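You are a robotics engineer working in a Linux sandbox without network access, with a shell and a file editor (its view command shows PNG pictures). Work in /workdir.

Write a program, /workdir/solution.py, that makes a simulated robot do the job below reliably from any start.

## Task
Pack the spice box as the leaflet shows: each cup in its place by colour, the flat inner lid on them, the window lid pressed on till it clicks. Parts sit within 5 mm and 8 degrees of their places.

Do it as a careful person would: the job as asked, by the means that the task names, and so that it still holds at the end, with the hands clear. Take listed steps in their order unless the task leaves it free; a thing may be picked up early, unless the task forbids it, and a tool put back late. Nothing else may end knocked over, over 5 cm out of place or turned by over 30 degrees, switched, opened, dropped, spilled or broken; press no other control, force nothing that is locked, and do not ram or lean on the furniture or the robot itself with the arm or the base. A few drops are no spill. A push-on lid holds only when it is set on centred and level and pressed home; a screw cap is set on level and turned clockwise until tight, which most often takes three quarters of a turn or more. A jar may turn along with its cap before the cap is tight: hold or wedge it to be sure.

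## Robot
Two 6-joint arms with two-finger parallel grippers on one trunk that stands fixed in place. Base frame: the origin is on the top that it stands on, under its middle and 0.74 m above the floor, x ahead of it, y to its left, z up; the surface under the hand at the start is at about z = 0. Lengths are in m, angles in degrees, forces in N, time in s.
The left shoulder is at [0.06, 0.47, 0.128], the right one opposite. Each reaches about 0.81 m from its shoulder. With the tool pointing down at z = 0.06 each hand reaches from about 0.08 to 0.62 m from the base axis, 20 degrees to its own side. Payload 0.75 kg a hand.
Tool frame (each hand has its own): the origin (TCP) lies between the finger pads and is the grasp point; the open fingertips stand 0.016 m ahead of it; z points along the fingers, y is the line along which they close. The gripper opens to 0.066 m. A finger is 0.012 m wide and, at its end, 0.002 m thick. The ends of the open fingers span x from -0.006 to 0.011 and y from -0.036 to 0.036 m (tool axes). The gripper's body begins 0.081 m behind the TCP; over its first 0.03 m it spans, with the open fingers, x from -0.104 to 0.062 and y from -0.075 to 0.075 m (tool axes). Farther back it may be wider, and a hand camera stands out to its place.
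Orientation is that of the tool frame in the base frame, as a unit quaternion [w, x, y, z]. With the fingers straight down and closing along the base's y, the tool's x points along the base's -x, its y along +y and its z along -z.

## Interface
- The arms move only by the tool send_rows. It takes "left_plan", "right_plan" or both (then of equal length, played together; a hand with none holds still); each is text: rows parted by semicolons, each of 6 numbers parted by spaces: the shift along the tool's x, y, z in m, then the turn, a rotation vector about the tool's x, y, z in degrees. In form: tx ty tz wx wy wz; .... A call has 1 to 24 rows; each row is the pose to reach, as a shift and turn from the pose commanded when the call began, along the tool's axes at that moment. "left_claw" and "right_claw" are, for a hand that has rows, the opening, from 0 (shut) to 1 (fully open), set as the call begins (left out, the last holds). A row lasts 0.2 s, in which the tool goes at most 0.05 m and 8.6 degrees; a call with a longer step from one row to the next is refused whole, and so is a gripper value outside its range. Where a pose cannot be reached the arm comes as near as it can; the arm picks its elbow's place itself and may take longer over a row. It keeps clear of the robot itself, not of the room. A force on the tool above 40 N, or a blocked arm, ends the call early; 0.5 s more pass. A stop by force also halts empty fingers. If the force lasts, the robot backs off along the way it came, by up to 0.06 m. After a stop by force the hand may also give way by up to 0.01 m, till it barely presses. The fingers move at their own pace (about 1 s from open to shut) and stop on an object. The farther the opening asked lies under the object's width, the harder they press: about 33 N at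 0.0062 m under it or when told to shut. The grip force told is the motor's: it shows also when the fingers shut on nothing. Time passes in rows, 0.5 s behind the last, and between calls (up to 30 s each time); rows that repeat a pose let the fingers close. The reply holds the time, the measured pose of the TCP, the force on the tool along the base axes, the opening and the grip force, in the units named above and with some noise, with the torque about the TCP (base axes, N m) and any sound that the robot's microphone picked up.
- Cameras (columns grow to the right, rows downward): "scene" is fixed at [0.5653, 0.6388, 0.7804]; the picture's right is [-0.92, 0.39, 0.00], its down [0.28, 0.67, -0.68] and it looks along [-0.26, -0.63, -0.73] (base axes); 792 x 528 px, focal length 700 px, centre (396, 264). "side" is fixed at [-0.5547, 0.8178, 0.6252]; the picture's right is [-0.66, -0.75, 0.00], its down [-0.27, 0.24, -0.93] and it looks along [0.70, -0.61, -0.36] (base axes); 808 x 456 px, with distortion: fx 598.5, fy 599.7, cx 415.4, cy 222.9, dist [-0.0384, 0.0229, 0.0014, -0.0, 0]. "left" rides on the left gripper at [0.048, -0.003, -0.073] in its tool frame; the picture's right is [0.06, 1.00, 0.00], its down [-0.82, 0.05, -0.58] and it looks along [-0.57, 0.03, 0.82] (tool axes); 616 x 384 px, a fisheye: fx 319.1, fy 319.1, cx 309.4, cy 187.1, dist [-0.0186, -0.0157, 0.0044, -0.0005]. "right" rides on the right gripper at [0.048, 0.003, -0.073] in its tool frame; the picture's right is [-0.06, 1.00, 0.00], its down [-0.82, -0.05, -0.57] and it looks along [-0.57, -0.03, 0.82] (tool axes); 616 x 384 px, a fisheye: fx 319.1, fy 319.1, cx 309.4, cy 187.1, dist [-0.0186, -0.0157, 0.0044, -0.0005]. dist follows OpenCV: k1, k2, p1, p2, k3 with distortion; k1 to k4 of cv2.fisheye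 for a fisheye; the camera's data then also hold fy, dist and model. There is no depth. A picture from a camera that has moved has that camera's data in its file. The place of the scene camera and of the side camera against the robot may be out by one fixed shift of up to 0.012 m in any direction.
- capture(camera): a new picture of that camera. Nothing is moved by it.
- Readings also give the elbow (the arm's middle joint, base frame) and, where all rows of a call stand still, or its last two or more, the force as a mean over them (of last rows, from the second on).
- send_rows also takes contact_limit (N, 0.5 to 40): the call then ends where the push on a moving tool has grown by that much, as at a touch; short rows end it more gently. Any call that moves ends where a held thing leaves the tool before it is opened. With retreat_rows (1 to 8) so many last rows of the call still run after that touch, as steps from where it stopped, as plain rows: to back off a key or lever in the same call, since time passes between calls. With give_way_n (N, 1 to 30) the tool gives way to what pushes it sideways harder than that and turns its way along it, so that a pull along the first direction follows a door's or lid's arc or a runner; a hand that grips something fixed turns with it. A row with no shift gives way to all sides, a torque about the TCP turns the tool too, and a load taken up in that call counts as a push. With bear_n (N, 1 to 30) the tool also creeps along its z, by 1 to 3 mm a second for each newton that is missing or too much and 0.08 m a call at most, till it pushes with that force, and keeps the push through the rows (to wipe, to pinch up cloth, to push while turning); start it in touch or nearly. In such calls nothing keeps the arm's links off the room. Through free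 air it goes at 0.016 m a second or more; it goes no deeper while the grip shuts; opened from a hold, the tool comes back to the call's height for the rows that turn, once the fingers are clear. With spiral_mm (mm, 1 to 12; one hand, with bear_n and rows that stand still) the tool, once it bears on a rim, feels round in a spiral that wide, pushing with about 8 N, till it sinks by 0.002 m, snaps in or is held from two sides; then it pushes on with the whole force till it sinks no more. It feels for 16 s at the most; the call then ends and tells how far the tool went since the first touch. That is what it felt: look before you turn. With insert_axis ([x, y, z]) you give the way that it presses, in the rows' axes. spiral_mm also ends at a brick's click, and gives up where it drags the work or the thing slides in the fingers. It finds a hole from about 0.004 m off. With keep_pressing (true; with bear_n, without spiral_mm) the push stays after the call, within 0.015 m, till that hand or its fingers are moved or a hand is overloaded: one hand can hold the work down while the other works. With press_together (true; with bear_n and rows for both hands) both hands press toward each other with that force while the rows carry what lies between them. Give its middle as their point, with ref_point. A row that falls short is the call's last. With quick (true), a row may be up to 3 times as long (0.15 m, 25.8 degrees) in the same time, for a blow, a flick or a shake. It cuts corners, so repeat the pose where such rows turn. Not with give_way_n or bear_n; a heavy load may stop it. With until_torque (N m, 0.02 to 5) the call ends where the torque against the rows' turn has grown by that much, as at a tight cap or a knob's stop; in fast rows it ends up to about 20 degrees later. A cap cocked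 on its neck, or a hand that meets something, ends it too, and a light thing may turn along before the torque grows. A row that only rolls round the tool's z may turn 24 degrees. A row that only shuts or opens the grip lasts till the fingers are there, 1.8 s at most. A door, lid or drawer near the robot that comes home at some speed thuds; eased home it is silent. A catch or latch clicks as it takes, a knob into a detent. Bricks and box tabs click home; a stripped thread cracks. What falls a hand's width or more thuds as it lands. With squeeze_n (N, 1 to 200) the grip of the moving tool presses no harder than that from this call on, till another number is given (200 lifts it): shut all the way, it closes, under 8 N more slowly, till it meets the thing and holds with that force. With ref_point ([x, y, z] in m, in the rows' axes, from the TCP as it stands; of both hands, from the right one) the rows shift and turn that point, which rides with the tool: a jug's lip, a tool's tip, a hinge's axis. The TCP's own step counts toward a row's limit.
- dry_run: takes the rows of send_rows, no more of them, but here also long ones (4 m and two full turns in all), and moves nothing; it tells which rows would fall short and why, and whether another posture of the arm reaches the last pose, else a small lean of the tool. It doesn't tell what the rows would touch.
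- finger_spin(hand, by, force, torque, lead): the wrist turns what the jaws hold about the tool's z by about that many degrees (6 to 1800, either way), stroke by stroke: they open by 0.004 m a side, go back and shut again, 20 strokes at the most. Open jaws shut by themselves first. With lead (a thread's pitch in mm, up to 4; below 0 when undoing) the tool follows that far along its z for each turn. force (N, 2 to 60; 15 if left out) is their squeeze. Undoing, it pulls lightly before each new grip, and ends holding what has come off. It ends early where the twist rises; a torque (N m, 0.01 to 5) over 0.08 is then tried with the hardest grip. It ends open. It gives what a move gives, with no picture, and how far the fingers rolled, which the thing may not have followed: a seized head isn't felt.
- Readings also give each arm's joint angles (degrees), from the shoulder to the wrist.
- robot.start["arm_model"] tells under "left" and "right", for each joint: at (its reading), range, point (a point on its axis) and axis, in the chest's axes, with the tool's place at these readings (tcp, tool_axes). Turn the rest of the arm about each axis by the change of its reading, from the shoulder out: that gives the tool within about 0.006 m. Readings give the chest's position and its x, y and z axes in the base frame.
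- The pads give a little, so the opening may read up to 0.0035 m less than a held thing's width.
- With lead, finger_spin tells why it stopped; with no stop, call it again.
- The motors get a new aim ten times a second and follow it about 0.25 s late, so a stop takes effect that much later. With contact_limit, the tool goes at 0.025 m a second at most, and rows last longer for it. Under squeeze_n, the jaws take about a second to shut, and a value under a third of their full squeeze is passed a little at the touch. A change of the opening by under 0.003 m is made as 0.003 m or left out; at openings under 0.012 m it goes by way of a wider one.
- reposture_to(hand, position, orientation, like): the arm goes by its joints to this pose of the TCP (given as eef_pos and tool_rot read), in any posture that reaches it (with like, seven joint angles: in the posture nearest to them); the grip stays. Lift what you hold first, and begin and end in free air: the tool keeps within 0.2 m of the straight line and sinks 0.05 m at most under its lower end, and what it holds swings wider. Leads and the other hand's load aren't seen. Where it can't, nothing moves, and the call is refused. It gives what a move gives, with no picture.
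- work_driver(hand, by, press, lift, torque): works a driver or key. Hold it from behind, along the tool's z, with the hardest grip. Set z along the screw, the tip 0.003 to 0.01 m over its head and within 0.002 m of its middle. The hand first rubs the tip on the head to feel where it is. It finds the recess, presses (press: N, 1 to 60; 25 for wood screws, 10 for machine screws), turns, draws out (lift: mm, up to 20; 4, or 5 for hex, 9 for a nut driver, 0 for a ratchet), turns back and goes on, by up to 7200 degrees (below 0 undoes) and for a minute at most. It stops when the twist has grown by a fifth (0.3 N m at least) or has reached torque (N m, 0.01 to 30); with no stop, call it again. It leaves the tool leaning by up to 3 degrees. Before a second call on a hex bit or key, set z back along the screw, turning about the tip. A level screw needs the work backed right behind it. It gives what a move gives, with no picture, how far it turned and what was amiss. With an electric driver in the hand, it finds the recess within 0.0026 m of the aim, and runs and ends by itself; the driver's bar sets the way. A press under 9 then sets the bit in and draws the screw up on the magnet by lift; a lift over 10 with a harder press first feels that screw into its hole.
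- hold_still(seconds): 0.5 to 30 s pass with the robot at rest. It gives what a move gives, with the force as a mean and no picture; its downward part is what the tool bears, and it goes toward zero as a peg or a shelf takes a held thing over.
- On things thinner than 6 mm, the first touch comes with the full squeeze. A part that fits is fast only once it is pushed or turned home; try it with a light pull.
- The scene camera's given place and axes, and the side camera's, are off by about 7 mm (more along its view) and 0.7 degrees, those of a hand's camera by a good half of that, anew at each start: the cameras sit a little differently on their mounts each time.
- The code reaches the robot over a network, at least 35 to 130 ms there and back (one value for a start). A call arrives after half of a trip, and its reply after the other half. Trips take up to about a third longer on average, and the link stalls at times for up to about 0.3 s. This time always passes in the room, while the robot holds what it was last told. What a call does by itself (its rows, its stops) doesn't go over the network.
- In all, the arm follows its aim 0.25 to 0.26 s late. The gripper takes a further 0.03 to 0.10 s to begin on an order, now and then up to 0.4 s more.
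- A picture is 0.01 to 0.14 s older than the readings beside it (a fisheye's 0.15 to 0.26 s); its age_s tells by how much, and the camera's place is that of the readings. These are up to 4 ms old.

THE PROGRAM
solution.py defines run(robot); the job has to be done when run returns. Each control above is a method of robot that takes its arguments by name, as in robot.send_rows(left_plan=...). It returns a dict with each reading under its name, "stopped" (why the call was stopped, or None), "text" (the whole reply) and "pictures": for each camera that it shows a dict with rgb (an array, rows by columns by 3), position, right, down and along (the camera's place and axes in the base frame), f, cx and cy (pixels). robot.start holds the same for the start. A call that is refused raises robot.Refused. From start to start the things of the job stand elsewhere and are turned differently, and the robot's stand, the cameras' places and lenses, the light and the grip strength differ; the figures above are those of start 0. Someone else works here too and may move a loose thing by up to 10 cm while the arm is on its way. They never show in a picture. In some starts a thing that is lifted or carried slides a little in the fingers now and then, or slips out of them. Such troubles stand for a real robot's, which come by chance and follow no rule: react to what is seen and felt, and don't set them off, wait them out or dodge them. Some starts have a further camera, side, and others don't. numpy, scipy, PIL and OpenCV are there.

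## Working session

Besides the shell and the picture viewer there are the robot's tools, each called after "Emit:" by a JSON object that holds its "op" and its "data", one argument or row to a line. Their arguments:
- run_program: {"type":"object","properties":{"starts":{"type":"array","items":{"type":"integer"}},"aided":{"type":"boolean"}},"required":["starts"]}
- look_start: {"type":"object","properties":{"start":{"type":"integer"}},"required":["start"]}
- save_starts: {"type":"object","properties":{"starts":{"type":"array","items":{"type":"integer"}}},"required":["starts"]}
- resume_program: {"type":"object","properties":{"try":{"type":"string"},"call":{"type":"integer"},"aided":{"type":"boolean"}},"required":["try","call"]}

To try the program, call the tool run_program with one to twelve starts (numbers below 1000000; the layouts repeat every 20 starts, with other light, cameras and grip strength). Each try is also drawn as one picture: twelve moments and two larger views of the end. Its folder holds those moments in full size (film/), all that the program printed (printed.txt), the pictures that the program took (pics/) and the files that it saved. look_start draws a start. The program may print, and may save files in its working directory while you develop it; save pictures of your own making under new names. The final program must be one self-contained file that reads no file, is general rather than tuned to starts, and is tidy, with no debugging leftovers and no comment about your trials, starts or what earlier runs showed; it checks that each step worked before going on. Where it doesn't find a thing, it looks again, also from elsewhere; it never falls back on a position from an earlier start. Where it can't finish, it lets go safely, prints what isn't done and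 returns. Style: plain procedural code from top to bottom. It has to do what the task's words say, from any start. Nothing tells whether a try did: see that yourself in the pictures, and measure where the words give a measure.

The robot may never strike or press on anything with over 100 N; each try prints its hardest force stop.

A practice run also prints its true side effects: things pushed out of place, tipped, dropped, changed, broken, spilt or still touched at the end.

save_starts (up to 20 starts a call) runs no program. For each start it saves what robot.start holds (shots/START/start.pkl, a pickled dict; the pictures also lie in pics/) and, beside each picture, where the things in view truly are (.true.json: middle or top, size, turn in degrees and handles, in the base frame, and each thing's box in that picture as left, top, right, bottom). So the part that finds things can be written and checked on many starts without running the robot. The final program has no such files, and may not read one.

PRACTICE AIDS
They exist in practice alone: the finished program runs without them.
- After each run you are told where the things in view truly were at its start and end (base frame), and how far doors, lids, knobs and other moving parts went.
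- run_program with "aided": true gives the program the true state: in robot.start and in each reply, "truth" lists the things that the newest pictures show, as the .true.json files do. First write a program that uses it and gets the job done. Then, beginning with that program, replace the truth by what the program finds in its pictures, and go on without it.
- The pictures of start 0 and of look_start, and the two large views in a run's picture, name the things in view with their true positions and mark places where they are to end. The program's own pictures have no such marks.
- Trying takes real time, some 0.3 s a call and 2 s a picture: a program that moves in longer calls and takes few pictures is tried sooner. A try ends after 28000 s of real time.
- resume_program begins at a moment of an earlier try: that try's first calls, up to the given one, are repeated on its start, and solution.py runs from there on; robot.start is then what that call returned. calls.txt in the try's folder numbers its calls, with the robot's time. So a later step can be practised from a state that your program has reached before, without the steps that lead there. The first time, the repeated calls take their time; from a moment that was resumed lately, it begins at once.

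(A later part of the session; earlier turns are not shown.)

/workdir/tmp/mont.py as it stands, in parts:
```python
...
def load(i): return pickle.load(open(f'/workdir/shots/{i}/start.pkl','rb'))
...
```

Emit:
{"op": "run_program", "data": {
  "starts": [810010,810011,810012,810013,810014,810015,810016,810017,810018,810019]
}}

```text
start 810010: the program ran to its end; ended at 689 s after 745 calls; force stops 0; side effects: none; picture: runs/029_start810010/film.png
truly, at the start (base frame, m): spice box middle [0.293, -0.024, 0.024], turned -87.0 degrees; turmeric cup middle [0.22, 0.159, 0.022], turned 86.0 degrees; chilli powder cup middle [0.307, 0.297, 0.022], turned 86.0 degrees; cardamom cup middle [0.384, 0.145, 0.022], turned 102.0 degrees; urad dal cup middle [0.214, 0.248, 0.022], turned 14.0 degrees; mustard seed cup middle [0.386, 0.307, 0.022], turned -102.0 degrees; masoor dal cup middle [0.3, 0.201, 0.022], turned 86.0 degrees; cumin cup middle [0.233, 0.349, 0.022], turned 86.0 degrees; flat inner lid middle [0.451, -0.472, 0.016], turned 161.0 degrees; window lid middle [0.311, -0.259, 0.033], turned 91.0 degrees; lid board middle [0.37, -0.334, 0.004], turned -89.0 degrees; spice cup tray middle [0.302, 0.249, 0.006], turned -94.0 degrees; spice box leaflet middle [0.564, 0.071, 0.133], turned -89.0 degrees; folded red t-shirt middle [0.112, -0.669, 0.031], turned -89.0 degrees; folded teal t-shirt middle [0.115, -0.665, 0.01], turned -91.0 degrees; blue napkin middle [0.293, 0.519, 0.014], its own corners [[0.314, 0.549, 0.001], [0.368, 0.497, 0.002], [0.34, 0.467, 0.009], [0.201, 0.601, 0.001]], 33% lying open
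truly, at the end (base frame, m): spice box middle [0.294, -0.022, 0.024], turned -88.0 degrees; turmeric cup middle [0.295, -0.023, 0.021], turned -5.0 degrees; chilli powder cup middle [0.353, -0.023, 0.021], turned 47.0 degrees; cardamom cup middle [0.323, -0.072, 0.021], turned -16.0 degrees; urad dal cup middle [0.266, -0.074, 0.021], turned 36.0 degrees; mustard seed cup middle [0.235, -0.022, 0.021], turned -151.0 degrees; masoor dal cup middle [0.268, 0.031, 0.021], turned -1.0 degrees; cumin cup middle [0.324, 0.028, 0.021], turned 120.0 degrees; flat inner lid middle [0.294, -0.023, 0.047], turned 179.0 degrees; window lid middle [0.294, -0.022, 0.062], turned 99.0 degrees; spice cup tray middle [0.302, 0.249, 0.006], turned -94.0 degrees; lid board middle [0.37, -0.334, 0.004], turned -89.0 degrees; blue napkin middle [0.293, 0.519, 0.014], its own corners [[0.314, 0.549, 0.001], [0.368, 0.497, 0.002], [0.34, 0.467, 0.009], [0.201, 0.601, 0.001]], 33% lying open; spice box leaflet middle [0.564, 0.071, 0.133], turned -89.0 degrees
The spice box is packed and its window lid has clicked home.

start 810011: the program ran to its end; ended at 726 s after 759 calls; force stops 0; side effects: none; picture: runs/029_start810011/film.png
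truly, at the start (base frame, m): spice box middle [0.328, -0.072, 0.024], turned -91.0 degrees; turmeric cup middle [0.27, 0.101, 0.022], turned 92.0 degrees; chilli powder cup middle [0.342, 0.246, 0.022], turned 92.0 degrees; cardamom cup middle [0.423, 0.106, 0.022], turned 92.0 degrees; urad dal cup middle [0.267, 0.196, 0.022], turned 92.0 degrees; mustard seed cup middle [0.416, 0.296, 0.022], turned 92.0 degrees; masoor dal cup middle [0.345, 0.15, 0.022], turned 92.0 degrees; cumin cup middle [0.248, 0.28, 0.022], turned -38.0 degrees; flat inner lid middle [0.491, -0.492, 0.016], turned -83.0 degrees; window lid middle [0.309, -0.274, 0.033], turned 179.0 degrees; spice cup tray middle [0.342, 0.198, 0.006], turned -88.0 degrees; spice box leaflet middle [0.624, 0.04, 0.133], turned -89.0 degrees; lid board middle [0.375, -0.365, 0.004], turned -90.0 degrees; blue napkin middle [0.343, 0.469, 0.014], its own corners [[0.364, 0.499, 0.001], [0.418, 0.447, 0.002], [0.39, 0.417, 0.009], [0.251, 0.551, 0.001]], 33% lying open
truly, at the end (base frame, m): spice box middle [0.327, -0.074, 0.024], turned -92.0 degrees; turmeric cup middle [0.326, -0.075, 0.021], turned 127.0 degrees; chilli powder cup middle [0.386, -0.074, 0.021], turned 58.0 degrees; cardamom cup middle [0.356, -0.125, 0.021], turned -16.0 degrees; urad dal cup middle [0.297, -0.123, 0.021], turned 113.0 degrees; mustard seed cup middle [0.268, -0.072, 0.021], turned 54.0 degrees; masoor dal cup middle [0.299, -0.022, 0.021], turned 4.0 degrees; cumin cup middle [0.357, -0.024, 0.021], turned -1.0 degrees; flat inner lid middle [0.328, -0.074, 0.047], turned -68.0 degrees; window lid middle [0.327, -0.074, 0.062], turned -176.0 degrees; spice cup tray middle [0.342, 0.198, 0.006], turned -88.0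 degrees; lid board middle [0.375, -0.365, 0.004], turned -90.0 degrees; blue napkin middle [0.343, 0.469, 0.014], its own corners [[0.364, 0.499, 0.001], [0.418, 0.447, 0.002], [0.39, 0.417, 0.009], [0.251, 0.551, 0.001]], 33% lying open
The spice box is packed and its window lid has clicked home.

start 810012: the program ran to its end; ended at 727 s after 757 calls; force stops 0; side effects: none; picture: runs/029_start810012/film.png
truly, at the start (base frame, m): spice box middle [0.295, -0.023, 0.024], turned -91.0 degrees; turmeric cup middle [0.255, 0.155, 0.022], turned 94.0 degrees; chilli powder cup middle [0.321, 0.303, 0.022], turned 94.0 degrees; cardamom cup middle [0.407, 0.166, 0.022], turned 94.0 degrees; urad dal cup middle [0.248, 0.249, 0.022], turned 94.0 degrees; mustard seed cup middle [0.393, 0.355, 0.022], turned 94.0 degrees; masoor dal cup middle [0.328, 0.207, 0.022], turned 94.0 degrees; cumin cup middle [0.241, 0.344, 0.022], turned 94.0 degrees; flat inner lid middle [0.334, -0.437, 0.016], turned -94.0 degrees; window lid middle [0.267, -0.239, 0.033], turned 90.0 degrees; spice cup tray middle [0.323, 0.255, 0.006], turned -86.0 degrees; lid board middle [0.325, -0.315, 0.004], turned -90.0 degrees; spice box leaflet middle [0.57, 0.09, 0.133], turned -90.0 degrees; blue napkin middle [0.293, 0.519, 0.014], its own corners [[0.314, 0.549, 0.001], [0.368, 0.497, 0.002], [0.34, 0.467, 0.009], [0.201, 0.601, 0.001]], 33% lying open; folded red t-shirt middle [0.112, -0.669, 0.031], turned -89.0 degrees; folded teal t-shirt middle [0.115, -0.665, 0.01], turned -91.0 degrees
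truly, at the end (base frame, m): spice box middle [0.295, -0.024, 0.024], turned -90.0 degrees; turmeric cup middle [0.294, -0.025, 0.021], turned 66.0 degrees; chilli powder cup middle [0.354, -0.023, 0.021], turned 59.0 degrees; cardamom cup middle [0.325, -0.074, 0.021], turned 32.0 degrees; urad dal cup middle [0.264, -0.074, 0.021], turned 125.0 degrees; mustard seed cup middle [0.236, -0.023, 0.021], turned 55.0 degrees; masoor dal cup middle [0.266, 0.028, 0.021], turned 14.0 degrees; cumin cup middle [0.324, 0.028, 0.021], turned 135.0 degrees; flat inner lid middle [0.295, -0.023, 0.047], turned -79.0 degrees; window lid middle [0.295, -0.024, 0.062], turned 94.0 degrees; spice cup tray middle [0.323, 0.255, 0.006], turned -86.0 degrees; lid board middle [0.325, -0.315, 0.004], turned -90.0 degrees; blue napkin middle [0.293, 0.519, 0.014], its own corners [[0.314, 0.549, 0.001], [0.368, 0.497, 0.002], [0.34, 0.467, 0.009], [0.201, 0.601, 0.001]], 33% lying open; spice box leaflet middle [0.57, 0.09, 0.133], turned -90.0 degrees
truly, parts that move: red mailer front wall turns from 90 (shut) to 0 (open) degrees: 0 at the start, 0 to 0 on the way, 0 at the end
The spice box is packed and its window lid has clicked home.

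start 810013: the program ran to its end; ended at 681 s after 703 calls; force stops 0; side effects: none; picture: runs/029_start810013/film.png
truly, at the start (base frame, m): spice box middle [0.287, -0.12, 0.024], turned -85.0 degrees; turmeric cup middle [0.208, 0.065, 0.022], turned 86.0 degrees; chilli powder cup middle [0.296, 0.201, 0.022], turned 86.0 degrees; cardamom cup middle [0.361, 0.053, 0.022], turned 86.0 degrees; urad dal cup middle [0.196, 0.153, 0.022], turned -9.0 degrees; mustard seed cup middle [0.376, 0.242, 0.022], turned 86.0 degrees; masoor dal cup middle [0.289, 0.106, 0.022], turned 86.0 degrees; cumin cup middle [0.223, 0.254, 0.022], turned 86.0 degrees; flat inner lid middle [0.469, -0.579, 0.016], turned 12.0 degrees; window lid middle [0.283, -0.352, 0.033], turned 89.0 degrees; spice cup tray middle [0.29, 0.154, 0.006], turned -94.0 degrees; spice box leaflet middle [0.565, 0.008, 0.133], turned -89.0 degrees; lid board middle [0.34, -0.429, 0.004], turned -91.0 degrees; blue napkin middle [0.293, 0.419, 0.014], its own corners [[0.314, 0.449, 0.001], [0.368, 0.397, 0.002], [0.34, 0.367, 0.009], [0.201, 0.501, 0.001]], 33% lying open
truly, at the end (base frame, m): spice box middle [0.288, -0.119, 0.024], turned -85.0 degrees; turmeric cup middle [0.288, -0.119, 0.021], turned 122.0 degrees; chilli powder cup middle [0.347, -0.12, 0.021], turned 56.0 degrees; cardamom cup middle [0.317, -0.171, 0.021], turned -17.0 degrees; urad dal cup middle [0.259, -0.169, 0.021], turned 14.0 degrees; mustard seed cup middle [0.23, -0.117, 0.021], turned 49.0 degrees; masoor dal cup middle [0.263, -0.066, 0.021], turned -4.0 degrees; cumin cup middle [0.32, -0.07, 0.021], turned 120.0 degrees; flat inner lid middle [0.289, -0.119, 0.047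], turned 32.0 degrees; window lid middle [0.288, -0.119, 0.062], turned 97.0 degrees; spice cup tray middle [0.29, 0.154, 0.006], turned -94.0 degrees; blue napkin middle [0.293, 0.419, 0.014], its own corners [[0.314, 0.449, 0.001], [0.368, 0.397, 0.002], [0.34, 0.367, 0.009], [0.201, 0.501, 0.001]], 33% lying open; lid board middle [0.34, -0.429, 0.004], turned -91.0 degrees; spice box leaflet middle [0.565, 0.008, 0.133], turned -89.0 degrees
truly, parts that move: red mailer front wall turns from 90 (shut) to 0 (open) degrees: 0 at the start, 0 to 0 on the way, 0 at the end
The spice box is packed and its window lid has clicked home.

start 810014: the program ran to its end; ended at 776 s after 809 calls; force stops 0; side effects: none; picture: runs/029_start810014/film.png
truly, at the start (base frame, m): spice box middle [0.33, -0.021, 0.024], turned -87.0 degrees; turmeric cup middle [0.267, 0.143, 0.022], turned 94.0 degrees; chilli powder cup middle [0.333, 0.292, 0.022], turned 94.0 degrees; cardamom cup middle [0.434, 0.142, 0.022], turned 97.0 degrees; urad dal cup middle [0.252, 0.26, 0.022], turned -165.0 degrees; mustard seed cup middle [0.417, 0.36, 0.022], turned -127.0 degrees; masoor dal cup middle [0.34, 0.196, 0.022], turned 94.0 degrees; cumin cup middle [0.235, 0.35, 0.022], turned 135.0 degrees; flat inner lid middle [0.473, -0.451, 0.016], turned 178.0 degrees; window lid middle [0.386, -0.241, 0.033], turned 90.0 degrees; spice cup tray middle [0.335, 0.244, 0.006], turned -86.0 degrees; lid board middle [0.444, -0.317, 0.004], turned -90.0 degrees; spice box leaflet middle [0.62, 0.09, 0.133], turned -90.0 degrees; blue napkin middle [0.342, 0.519, 0.014], its own corners [[0.364, 0.55, 0.001], [0.417, 0.498, 0.002], [0.39, 0.467, 0.009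], [0.25, 0.601, 0.001]], 33% lying open
truly, at the end (base frame, m): spice box middle [0.33, -0.021, 0.024], turned -87.0 degrees; turmeric cup middle [0.33, -0.021, 0.021], turned 127.0 degrees; chilli powder cup middle [0.389, -0.02, 0.021], turned 65.0 degrees; cardamom cup middle [0.359, -0.072, 0.021], turned -13.0 degrees; urad dal cup middle [0.303, -0.073, 0.021], turned -139.0 degrees; mustard seed cup middle [0.271, -0.023, 0.021], turned -165.0 degrees; masoor dal cup middle [0.3, 0.03, 0.021], turned 6.0 degrees; cumin cup middle [0.359, 0.029, 0.021], turned 165.0 degrees; flat inner lid middle [0.33, -0.022, 0.047], turned -164.0 degrees; window lid middle [0.33, -0.021, 0.062], turned 99.0 degrees; spice cup tray middle [0.335, 0.244, 0.006], turned -86.0 degrees; lid board middle [0.444, -0.317, 0.004], turned -90.0 degrees; blue napkin middle [0.342, 0.519, 0.014], its own corners [[0.364, 0.55, 0.001], [0.417, 0.498, 0.002], [0.39, 0.467, 0.009], [0.25, 0.601, 0.001]], 33% lying open; spice box leaflet middle [0.62, 0.09, 0.133], turned -90.0 degrees
The spice box is packed and its window lid has clicked home.

start 810015: the program ran to its end; ended at 778 s after 863 calls; force stops 0; side effects: none; picture: runs/029_start810015/film.png
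truly, at the start (base frame, m): spice box middle [0.325, -0.02, 0.024], turned -90.0 degrees; turmeric cup middle [0.262, 0.164, 0.022], turned 91.0 degrees; chilli powder cup middle [0.336, 0.308, 0.022], turned 91.0 degrees; cardamom cup middle [0.415, 0.167, 0.022], turned 91.0 degrees; urad dal cup middle [0.266, 0.238, 0.022], turned 5.0 degrees; mustard seed cup middle [0.411, 0.357, 0.022], turned 91.0 degrees; masoor dal cup middle [0.338, 0.212, 0.022], turned 91.0 degrees; cumin cup middle [0.258, 0.354, 0.022], turned 91.0 degrees; flat inner lid middle [0.492, -0.434, 0.016], turned 87.0 degrees; window lid middle [0.376, -0.27, 0.033], turned 87.0 degrees; spice cup tray middle [0.335, 0.26, 0.006], turned -89.0 degrees; lid board middle [0.43, -0.348, 0.004], turned -93.0 degrees; spice box leaflet middle [0.62, 0.084, 0.133], turned -88.0 degrees; blue napkin middle [0.342, 0.519, 0.014], its own corners [[0.364, 0.55, 0.001], [0.417, 0.498, 0.002], [0.39, 0.467, 0.009], [0.25, 0.601, 0.001]], 33% lying open
truly, at the end (base frame, m): spice box middle [0.325, -0.02, 0.024], turned -90.0 degrees; turmeric cup middle [0.324, -0.02, 0.021], turned 119.0 degrees; chilli powder cup middle [0.384, -0.02, 0.021], turned 56.0 degrees; cardamom cup middle [0.352, -0.073, 0.021], turned -29.0 degrees; urad dal cup middle [0.294, -0.07, 0.021], turned 15.0 degrees; mustard seed cup middle [0.266, -0.02, 0.021], turned 52.0 degrees; masoor dal cup middle [0.298, 0.032, 0.021], turned 3.0 degrees; cumin cup middle [0.356, 0.029, 0.021], turned 123.0 degrees; flat inner lid middle [0.325, -0.02, 0.047], turned 103.0 degrees; window lid middle [0.325, -0.02, 0.062], turned 95.0 degrees; spice cup tray middle [0.335, 0.26, 0.006], turned -89.0 degrees; lid board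 middle [0.43, -0.348, 0.004], turned -93.0 degrees; blue napkin middle [0.342, 0.519, 0.014], its own corners [[0.364, 0.55, 0.001], [0.417, 0.498, 0.002], [0.39, 0.467, 0.009], [0.25, 0.601, 0.001]], 33% lying open; spice box leaflet middle [0.62, 0.084, 0.133], turned -88.0 degrees
The spice box is packed and its window lid has clicked home.

start 810016: the program ran to its end; ended at 703 s after 693 calls; force stops 0; side effects: none; picture: runs/029_start810016/film.png
truly, at the start (base frame, m): spice box middle [0.354, -0.07, 0.024], turned 4.0 degrees; turmeric cup middle [0.256, 0.116, 0.022], turned 91.0 degrees; chilli powder cup middle [0.33, 0.26, 0.022], turned 91.0 degrees; cardamom cup middle [0.427, 0.112, 0.022], turned -120.0 degrees; urad dal cup middle [0.254, 0.211, 0.022], turned 91.0 degrees; mustard seed cup middle [0.405, 0.309, 0.022], turned 91.0 degrees; masoor dal cup middle [0.332, 0.164, 0.022], turned 91.0 degrees; cumin cup middle [0.252, 0.306, 0.022], turned 91.0 degrees; flat inner lid middle [0.461, -0.45, 0.016], turned 95.0 degrees; window lid middle [0.324, -0.302, 0.033], turned 95.0 degrees; spice cup tray middle [0.329, 0.212, 0.006], turned -89.0 degrees; spice box leaflet middle [0.615, 0.059, 0.133], turned -87.0 degrees; lid board middle [0.388, -0.373, 0.004], turned -85.0 degrees; blue napkin middle [0.342, 0.469, 0.014], its own corners [[0.364, 0.5, 0.001], [0.417, 0.448, 0.002], [0.39, 0.417, 0.009], [0.25, 0.551, 0.001]], 33% lying open
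truly, at the end (base frame, m): spice box middle [0.356, -0.069, 0.024], turned 4.0 degrees; turmeric cup middle [0.355, -0.068, 0.021], turned 127.0 degrees; chilli powder cup middle [0.413, -0.069, 0.021], turned 62.0 degrees; cardamom cup middle [0.384, -0.12, 0.021], turned 129.0 degrees; urad dal cup middle [0.328, -0.12, 0.021], turned 111.0 degrees; mustard seed cup middle [0.298, -0.07, 0.021], turned 52.0 degrees; masoor dal cup middle [0.327, -0.017, 0.021], turned 13.0 degrees; cumin cup middle [0.384, -0.018, 0.021], turned 125.0 degrees; flat inner lid middle [0.356, -0.068, 0.047], turned 111.0 degrees; window lid middle [0.356, -0.069, 0.062], turned 100.0 degrees; spice cup tray middle [0.329, 0.212, 0.006], turned -89.0 degrees; lid board middle [0.388, -0.373, 0.004], turned -85.0 degrees; blue napkin middle [0.342, 0.469, 0.014], its own corners [[0.364, 0.5, 0.001], [0.417, 0.448, 0.002], [0.39, 0.417, 0.009], [0.25, 0.551, 0.001]], 33% lying open
The spice box is packed and its window lid has clicked home.

start 810017: the program ran to its end; ended at 669 s after 728 calls; force stops 0; side effects: none; picture: runs/029_start810017/film.png
truly, at the start (base frame, m): spice box middle [0.328, -0.014, 0.024], turned -94.0 degrees; turmeric cup middle [0.266, 0.15, 0.022], turned 89.0 degrees; chilli powder cup middle [0.346, 0.291, 0.022], turned 89.0 degrees; cardamom cup middle [0.418, 0.146, 0.022], turned 89.0 degrees; urad dal cup middle [0.268, 0.245, 0.022], turned 89.0 degrees; mustard seed cup middle [0.427, 0.324, 0.022], turned 37.0 degrees; masoor dal cup middle [0.344, 0.195, 0.022], turned 89.0 degrees; cumin cup middle [0.27, 0.34, 0.022], turned 89.0 degrees; flat inner lid middle [0.501, -0.484, 0.016], turned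 -34.0 degrees; window lid middle [0.34, -0.239, 0.033], turned 90.0 degrees; lid board middle [0.398, -0.315, 0.004], turned -90.0 degrees; spice cup tray middle [0.343, 0.243, 0.006], turned -91.0 degrees; spice box leaflet middle [0.616, 0.144, 0.133], turned -89.0 degrees; blue napkin middle [0.342, 0.519, 0.014], its own corners [[0.364, 0.55, 0.001], [0.417, 0.498, 0.002], [0.39, 0.467, 0.009], [0.25, 0.601, 0.001]], 33% lying open
truly, at the end (base frame, m): spice box middle [0.328, -0.014, 0.024], turned -94.0 degrees; turmeric cup middle [0.328, -0.014, 0.021], turned 57.0 degrees; chilli powder cup middle [0.385, -0.015, 0.021], turned 53.0 degrees; cardamom cup middle [0.359, -0.065, 0.021], turned -17.0 degrees; urad dal cup middle [0.302, -0.067, 0.021], turned 107.0 degrees; mustard seed cup middle [0.27, -0.016, 0.021], turned -3.0 degrees; masoor dal cup middle [0.299, 0.036, 0.021], turned 178.0 degrees; cumin cup middle [0.357, 0.037, 0.021], turned 132.0 degrees; flat inner lid middle [0.328, -0.014, 0.047], turned -16.0 degrees; window lid middle [0.328, -0.014, 0.062], turned 96.0 degrees; spice cup tray middle [0.343, 0.243, 0.006], turned -91.0 degrees; lid board middle [0.398, -0.315, 0.004], turned -90.0 degrees; blue napkin middle [0.342, 0.519, 0.014], its own corners [[0.364, 0.55, 0.001], [0.417, 0.498, 0.002], [0.39, 0.467, 0.009], [0.25, 0.601, 0.001]], 33% lying open; spice box leaflet middle [0.616, 0.144, 0.133], turned -89.0 degrees
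The spice box is packed and its window lid has clicked home.

start 810018: the program ran to its end; ended at 632 s after 670 calls; force stops 0; side effects: none; picture: runs/029_start810018/film.png
truly, at the start (base frame, m): spice box middle [0.275, -0.12, 0.024], turned -90.0 degrees; turmeric cup middle [0.222, 0.045, 0.022], turned 88.0 degrees; chilli powder cup middle [0.303, 0.186, 0.022], turned 88.0 degrees; cardamom cup middle [0.375, 0.041, 0.022], turned 88.0 degrees; urad dal cup middle [0.225, 0.14, 0.022], turned 88.0 degrees; mustard seed cup middle [0.381, 0.231, 0.022], turned 88.0 degrees; masoor dal cup middle [0.301, 0.09, 0.022], turned 88.0 degrees; cumin cup middle [0.228, 0.235, 0.022], turned 88.0 degrees; flat inner lid middle [0.455, -0.544, 0.016], turned -7.0 degrees; window lid middle [0.267, -0.338, 0.033], turned 90.0 degrees; spice cup tray middle [0.3, 0.138, 0.006], turned -92.0 degrees; spice box leaflet middle [0.567, -0.01, 0.133], turned -90.0 degrees; lid board middle [0.325, -0.414, 0.004], turned -90.0 degrees; blue napkin middle [0.292, 0.419, 0.014], its own corners [[0.314, 0.45, 0.001], [0.368, 0.398, 0.002], [0.34, 0.367, 0.009], [0.2, 0.501, 0.001]], 33% lying open
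truly, at the end (base frame, m): spice box middle [0.277, -0.123, 0.024], turned -90.0 degrees; turmeric cup middle [0.277, -0.123, 0.021], turned 69.0 degrees; chilli powder cup middle [0.334, -0.123, 0.021], turned 57.0 degrees; cardamom cup middle [0.306, -0.174, 0.021], turned -14.0 degrees; urad dal cup middle [0.249, -0.174, 0.021], turned 110.0 degrees; mustard seed cup middle [0.219, -0.123, 0.021], turned 50.0 degrees; masoor dal cup middle [0.249, -0.071, 0.021], turned 5.0 degrees; cumin cup middle [0.307, -0.072, 0.021], turned 123.0 degrees; flat inner lid middle [0.277, -0.123, 0.047], turned 14.0 degrees; window lid middle [0.277, -0.123, 0.062], turned 98.0 degrees; spice cup tray middle [0.3, 0.138, 0.006], turned -92.0 degrees; blue napkin middle [0.292, 0.419, 0.014], its own corners [[0.314, 0.45, 0.001], [0.368, 0.398, 0.002], [0.34, 0.367, 0.009], [0.2, 0.501, 0.001]], 33% lying open; lid board middle [0.325, -0.414, 0.004], turned -90.0 degrees; spice box leaflet middle [0.567, -0.01, 0.133], turned -90.0 degrees
The spice box is packed and its window lid has clicked home.

start 810019: the program ran to its end; ended at 628 s after 683 calls; force stops 0; side effects: none; picture: runs/029_start810019/film.png
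truly, at the start (base frame, m): spice box middle [0.331, -0.065, 0.024], turned -88.0 degrees; turmeric cup middle [0.251, 0.11, 0.022], turned 85.0 degrees; chilli powder cup middle [0.34, 0.245, 0.022], turned 85.0 degrees; cardamom cup middle [0.403, 0.096, 0.022], turned 85.0 degrees; urad dal cup middle [0.259, 0.204, 0.022], turned 85.0 degrees; mustard seed cup middle [0.42, 0.285, 0.022], turned 85.0 degrees; masoor dal cup middle [0.332, 0.15, 0.022], turned 85.0 degrees; cumin cup middle [0.255, 0.308, 0.022], turned -71.0 degrees; flat inner lid middle [0.537, -0.371, 0.016], turned 169.0 degrees; window lid middle [0.339, -0.316, 0.033], turned 85.0 degrees; spice cup tray middle [0.334, 0.197, 0.006], turned -95.0 degrees; spice box leaflet middle [0.615, 0.058, 0.133], turned -88.0 degrees; lid board middle [0.39, -0.396, 0.004], turned -95.0 degrees; blue napkin middle [0.342, 0.469, 0.014], its own corners [[0.364, 0.5, 0.001], [0.417, 0.448, 0.002], [0.39, 0.417, 0.009], [0.25, 0.551, 0.001]], 33% lying open
truly, at the end (base frame, m): spice box middle [0.333, -0.062, 0.024], turned -89.0 degrees; turmeric cup middle [0.333, -0.062, 0.021], turned 115.0 degrees; chilli powder cup middle [0.392, -0.062, 0.021], turned 54.0 degrees; cardamom cup middle [0.363, -0.113, 0.021], turned -17.0 degrees; urad dal cup middle [0.306, -0.114, 0.021], turned 106.0 degrees; mustard seed cup middle [0.274, -0.063, 0.021], turned 45.0 degrees; masoor dal cup middle [0.305, -0.01, 0.021], turned -1.0 degrees; cumin cup middle [0.362, -0.013, 0.021], turned -35.0 degrees; flat inner lid middle [0.333, -0.062, 0.047], turned -179.0 degrees; window lid middle [0.333, -0.062, 0.062], turned 93.0 degrees; spice cup tray middle [0.334, 0.197, 0.006], turned -95.0 degrees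; lid board middle [0.39, -0.396, 0.004], turned -95.0 degrees; blue napkin middle [0.342, 0.469, 0.014], its own corners [[0.364, 0.5, 0.001], [0.417, 0.448, 0.002], [0.39, 0.417, 0.009], [0.25, 0.551, 0.001]], 33% lying open
truly, parts that move: red mailer front wall turns from 90 (shut) to 0 (open) degrees: 0 at the start, 0 to 0 on the way, 0 at the end; red mailer left front ear turns from 90 (shut) to 0 (open) degrees: -0 at the start, -0 to -0 on the way, -0 at the end
The spice box is packed and its window lid has clicked home.
```

```bash
cd /workdir
python3 - <<'E'
import numpy as np,glob,json,os
R={10:[294,-22,295,-23,353,-23,323,-72,266,-74,235,-22,268,31,324,28,294,-23,294,-22],
11:[327,-74,326,-75,386,-74,356,-125,297,-123,268,-72,299,-22,357,-24,328,-74,327,-74],
12:[295,-24,294,-25,354,-23,325,-74,264,-74,236,-23,266,28,324,28,295,-23,295,-24],
13:[288,-119,288,-119,347,-120,317,-171,259,-169,230,-117,263,-66,320,-70,289,-119,288,-119],
14:[330,-21,330,-21,389,-20,359,-72,303,-73,271,-23,300,30,359,29,330,-22,330,-21],
15:[325,-20,324,-20,384,-20,352,-73,294,-70,266,-20,298,32,356,29,325,-20,325,-20],
16:[356,-69,355,-68,413,-69,384,-120,328,-120,298,-70,327,-17,384,-18,356,-68,356,-69],
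17:[328,-14,328,-14,385,-15,359,-65,302,-67,270,-16,299,36,357,37,328,-14,328,-14],
18:[277,-123,277,-123,334,-123,306,-174,249,-174,219,-123,249,-71,307,-72,277,-123,277,-123],
19:[333,-62,333,-62,392,-62,363,-113,306,-114,274,-63,305,-10,362,-13,333,-62,333,-62]}
P=np.array([[0,0]]+[[np.cos(k*np.pi/3),-np.sin(k*np.pi/3)] for k in range(6)]+[[0,0]]*2)*58.5
for k,v in R.items():
    v=np.reshape(v,(-1,2)); e=np.linalg.norm(v[1:]-v[0]-P,axis=1)
    d='/workdir/runs/029_start8100%d'%k
    fs=[f for f in sorted(glob.glob(d+'/pics/*.json'),key=lambda f:int(os.path.basename(f).split('_')[0])) if not os.path.basename(f).startswith('000')]
    n=0;c=0;out=[];prev=0;rep=[]
    for l in map(str.split,open(d+'/calls.txt')):
        t=float(l[1])
        if l[3]=='send_rows' and t-prev<1.06: n+=1
        if l[3]=='reposture_to' and int(l[0])>2: rep.append(c)
        if l[3]=='capture':
            if n>=6 and json.load(open(fs[c]))['position'][2]<.25: out.append((c,n))
            c+=1;n=0
        prev=t
    print(k,'worst cup %.1f lids %.1f'%(e[:7].max(),e[7:].max()),'pics',len(fs),'stops before pic',rep,'nudges',out)
    s=''.join((lambda h,z:h.upper() if z>.22 else h)(os.path.basename(f).split('_')[1][0],json.load(open(f))['position'][2]) for f in fs)
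    import itertools; i=0; o=[]
    for ch,g in itertools.groupby(s):
        m=len(list(g)); o.append('%s%d'%(ch,m) if ch.islower() else '%s%d@%d'%(ch,m,i)); i+=m
    print('   ',' '.join(o))
E
```

```text
10 worst cup 4.0 lids 1.0 pics 153 stops before pic [143] nudges [(151, 6)]
    L4@0 R3@4 L1@7 l6 r9 R1@23 l6 r9 R1@39 l6 r9 R1@55 l6 r9 R1@71 l6 r9 R1@87 l6 r9 R1@103 l6 r9 R3@119 r7 R9@129 r5 R2@143 r7 R1@152
11 worst cup 2.1 lids 1.0 pics 152 stops before pic [12, 40] nudges []
    L4@0 R3@4 L1@7 l4 L1@12 l6 r9 R1@28 l6 r5 R2@40 r9 R1@51 l6 r9 R1@67 l6 r9 R1@83 l6 r9 R1@99 l6 r9 R1@115 l6 r9 R3@131 r7 R3@141 r7 R1@151
12 worst cup 1.9 lids 1.0 pics 158 stops before pic [] nudges []
    L4@0 R3@4 L3@7 l6 r9 R1@25 l6 r9 R1@41 l6 r9 R1@57 l6 r9 R1@73 l6 r9 R1@89 l6 r9 R1@105 r9 R1@115 l6 r9 R3@131 r7 R9@141 r7 R1@157
13 worst cup 4.9 lids 1.0 pics 147 stops before pic [38] nudges []
    L4@0 R3@4 L1@7 l6 r9 R1@23 l2 L1@26 l6 r5 R2@38 r9 R1@49 l6 r9 R1@65 l6 r9 R1@81 l6 r9 R1@97 l6 r9 R1@113 r9 R6@123 r7 R3@136 r7 R1@146
14 worst cup 2.6 lids 1.0 pics 171 stops before pic [28, 85] nudges []
    L4@0 R3@4 L1@7 l6 r9 R1@23 l4 L1@28 l6 r9 R1@44 l6 r2 R1@53 r9 R1@63 r9 R1@73 l6 r5 R2@85 r9 R1@96 l6 r9 R1@112 l6 r9 R1@128 l6 r9 R3@144 r7 R9@154 r7 R1@170
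15 worst cup 3.2 lids 0.0 pics 173 stops before pic [] nudges [(150, 6)]
    L4@0 R3@4 L1@7 l6 r9 R1@23 l6 r9 R1@39 l6 r9 R1@55 l6 r9 R1@71 r9 R1@81 l6 r9 R1@97 l2 L1@100 l6 r9 R1@116 r9 R1@126 r9 R1@136 l6 r9 R3@152 r7 R3@162 r7 R1@172
16 worst cup 1.5 lids 1.0 pics 140 stops before pic [] nudges []
    L4@0 R3@4 L1@7 l6 r9 R1@23 l6 r9 R1@39 l6 r9 R1@55 l6 r9 R1@71 l6 r9 R1@87 l6 r9 R1@103 l6 r9 R3@119 r7 R3@129 r7 R1@139
17 worst cup 4.0 lids 0.0 pics 149 stops before pic [] nudges [(147, 6)]
    L5@0 R3@5 L3@8 l6 r9 R1@26 l6 r9 R1@42 l6 r9 R1@58 l6 r9 R1@74 l6 r9 R1@90 l6 r9 R1@106 l6 r9 R3@122 r7 R9@132 r7 R1@148
18 worst cup 1.8 lids 0.0 pics 138 stops before pic [] nudges []
    L4@0 R3@4 L2@7 l6 r9 R1@24 l6 r9 R1@40 l2 L1@43 l6 r9 R1@59 l6 r9 R1@75 l6 r9 R1@91 l6 r9 R1@107 r9 R3@117 r7 R3@127 r7 R1@137
19 worst cup 2.6 lids 0.0 pics 140 stops before pic [] nudges []
    L4@0 R3@4 L1@7 l6 r9 R1@23 l6 r9 R1@39 l6 r9 R1@55 l6 r9 R1@71 l6 r9 R1@87 l6 r9 R1@103 l6 r9 R3@119 r7 R3@129 r7 R1@139
```

```bash
cd /workdir; cat > tmp/pick.py <<'E'
import glob,os,cv2,numpy as np
def sheet(rows,cols,out):
    ims=[];w=1600//cols;h=w*384//616
    for k,idx in rows:
        d='/workdir/runs/029_start8100%d'%k
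        fs=[f for f in sorted(glob.glob(d+'/pics/*.png'),key=lambda f:int(os.path.basename(f).split('_')[0])) if not os.path.basename(f).startswith('000')]
        for i in idx:
            im=cv2.resize(cv2.imread(fs[i]),(w,h),interpolation=cv2.INTER_AREA); cv2.putText(im,'%d:%d'%(k,i),(3,14),0,.5,(0,255,255),1); ims.append(im)
    while len(ims)%cols: ims.append(ims[0]*0)
    cv2.imwrite(out,np.vstack([np.hstack(ims[k:k+cols]) for k in range(0,len(ims),cols)]))
sheet([(10,[142,143,144]),(11,[10,11,12]),(11,[39,40,41]),(13,[37,38,39]),(14,[26,27,28]),(14,[84,85,86]),
       (13,[24,25,26]),(14,[51,52,53]),(15,[98,99,100]),(18,[41,42,43]),
       (12,[105]),(14,[63]),(15,[71,116,126]),(13,[97,113,114,123,124,125,126]),(18,[91,107,108,117]),(15,[150]),(17,[147])],6,'/workdir/tmp/l.png')
E
python3 tmp/pick.py; cmp solution.py runs/029_start810019/solution.py && echo "solution.py is the tried file"; grep -n "#" solution.py | grep -iE "trial|earlier|run |start [0-9]|todo|debug"
```

```text
solution.py is the tried file
```

View /workdir/tmp/l.png

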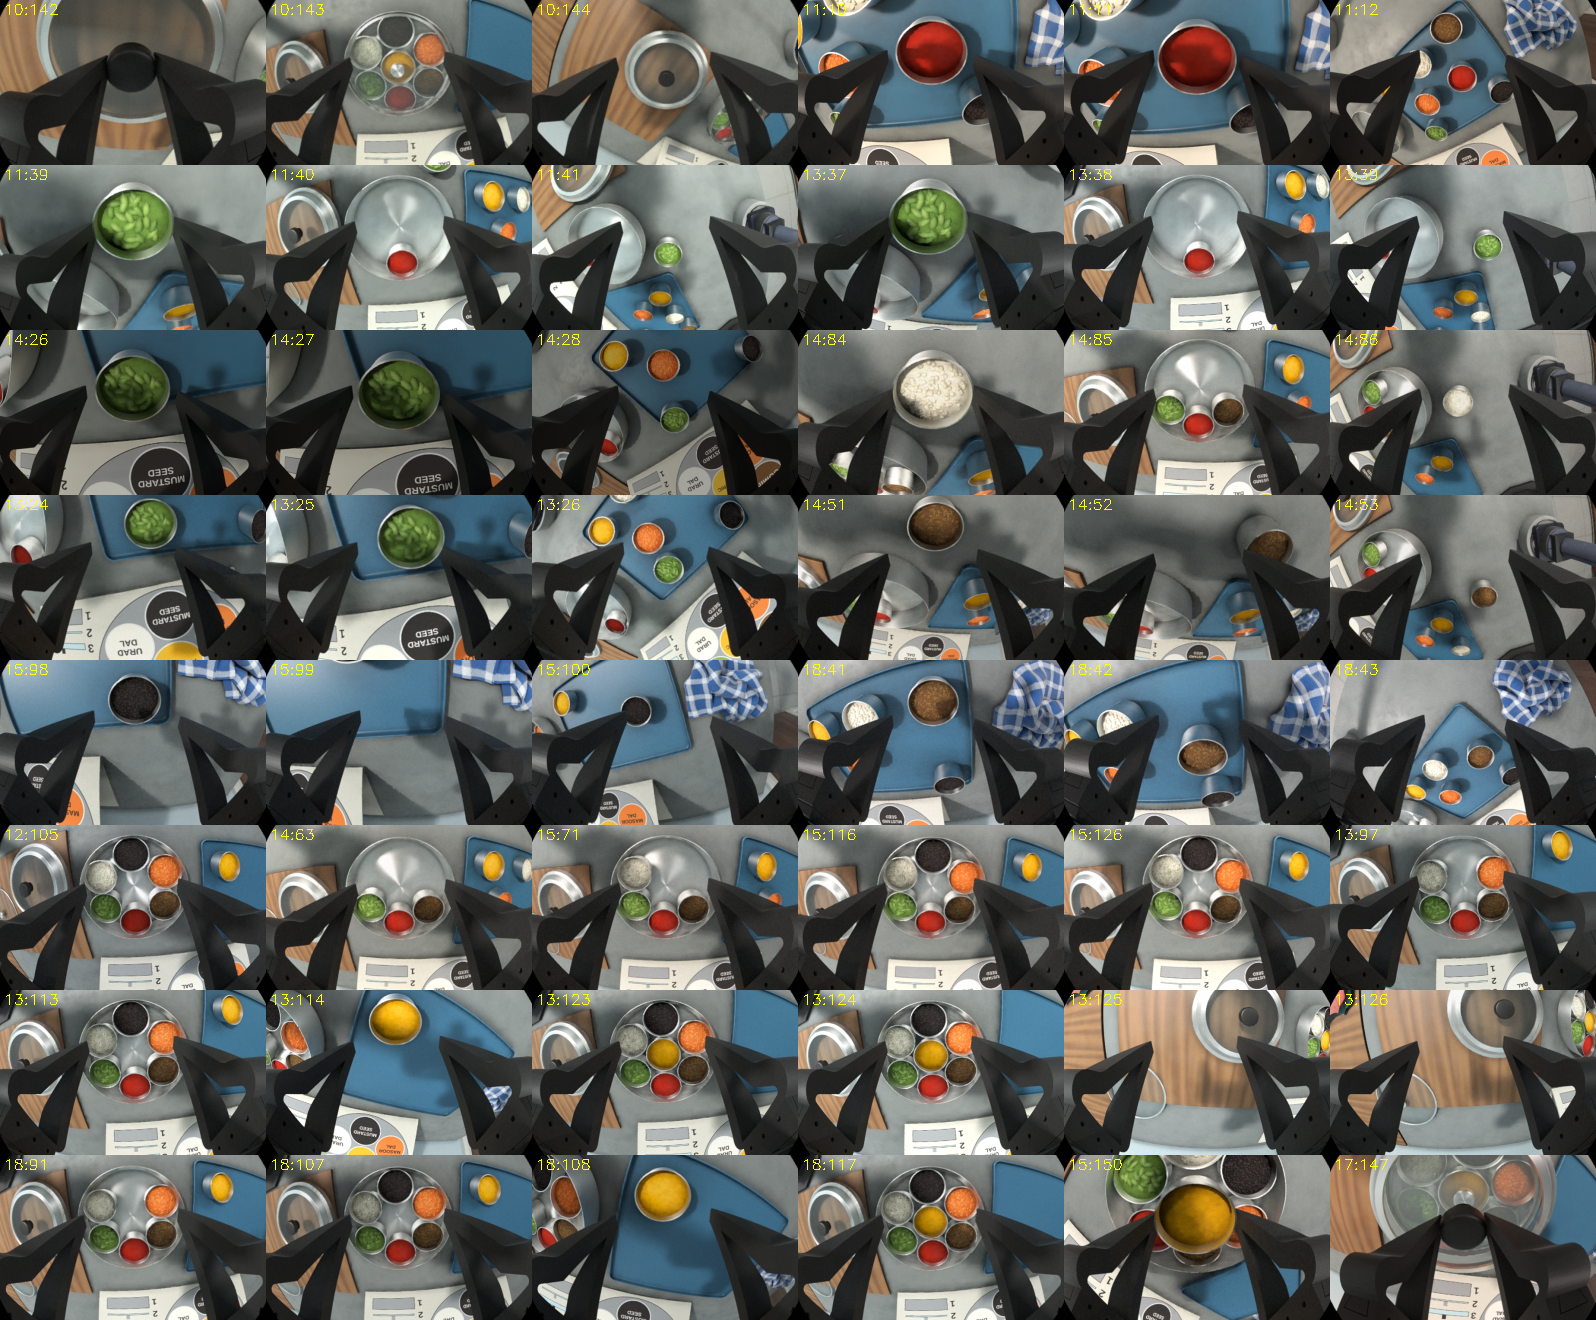

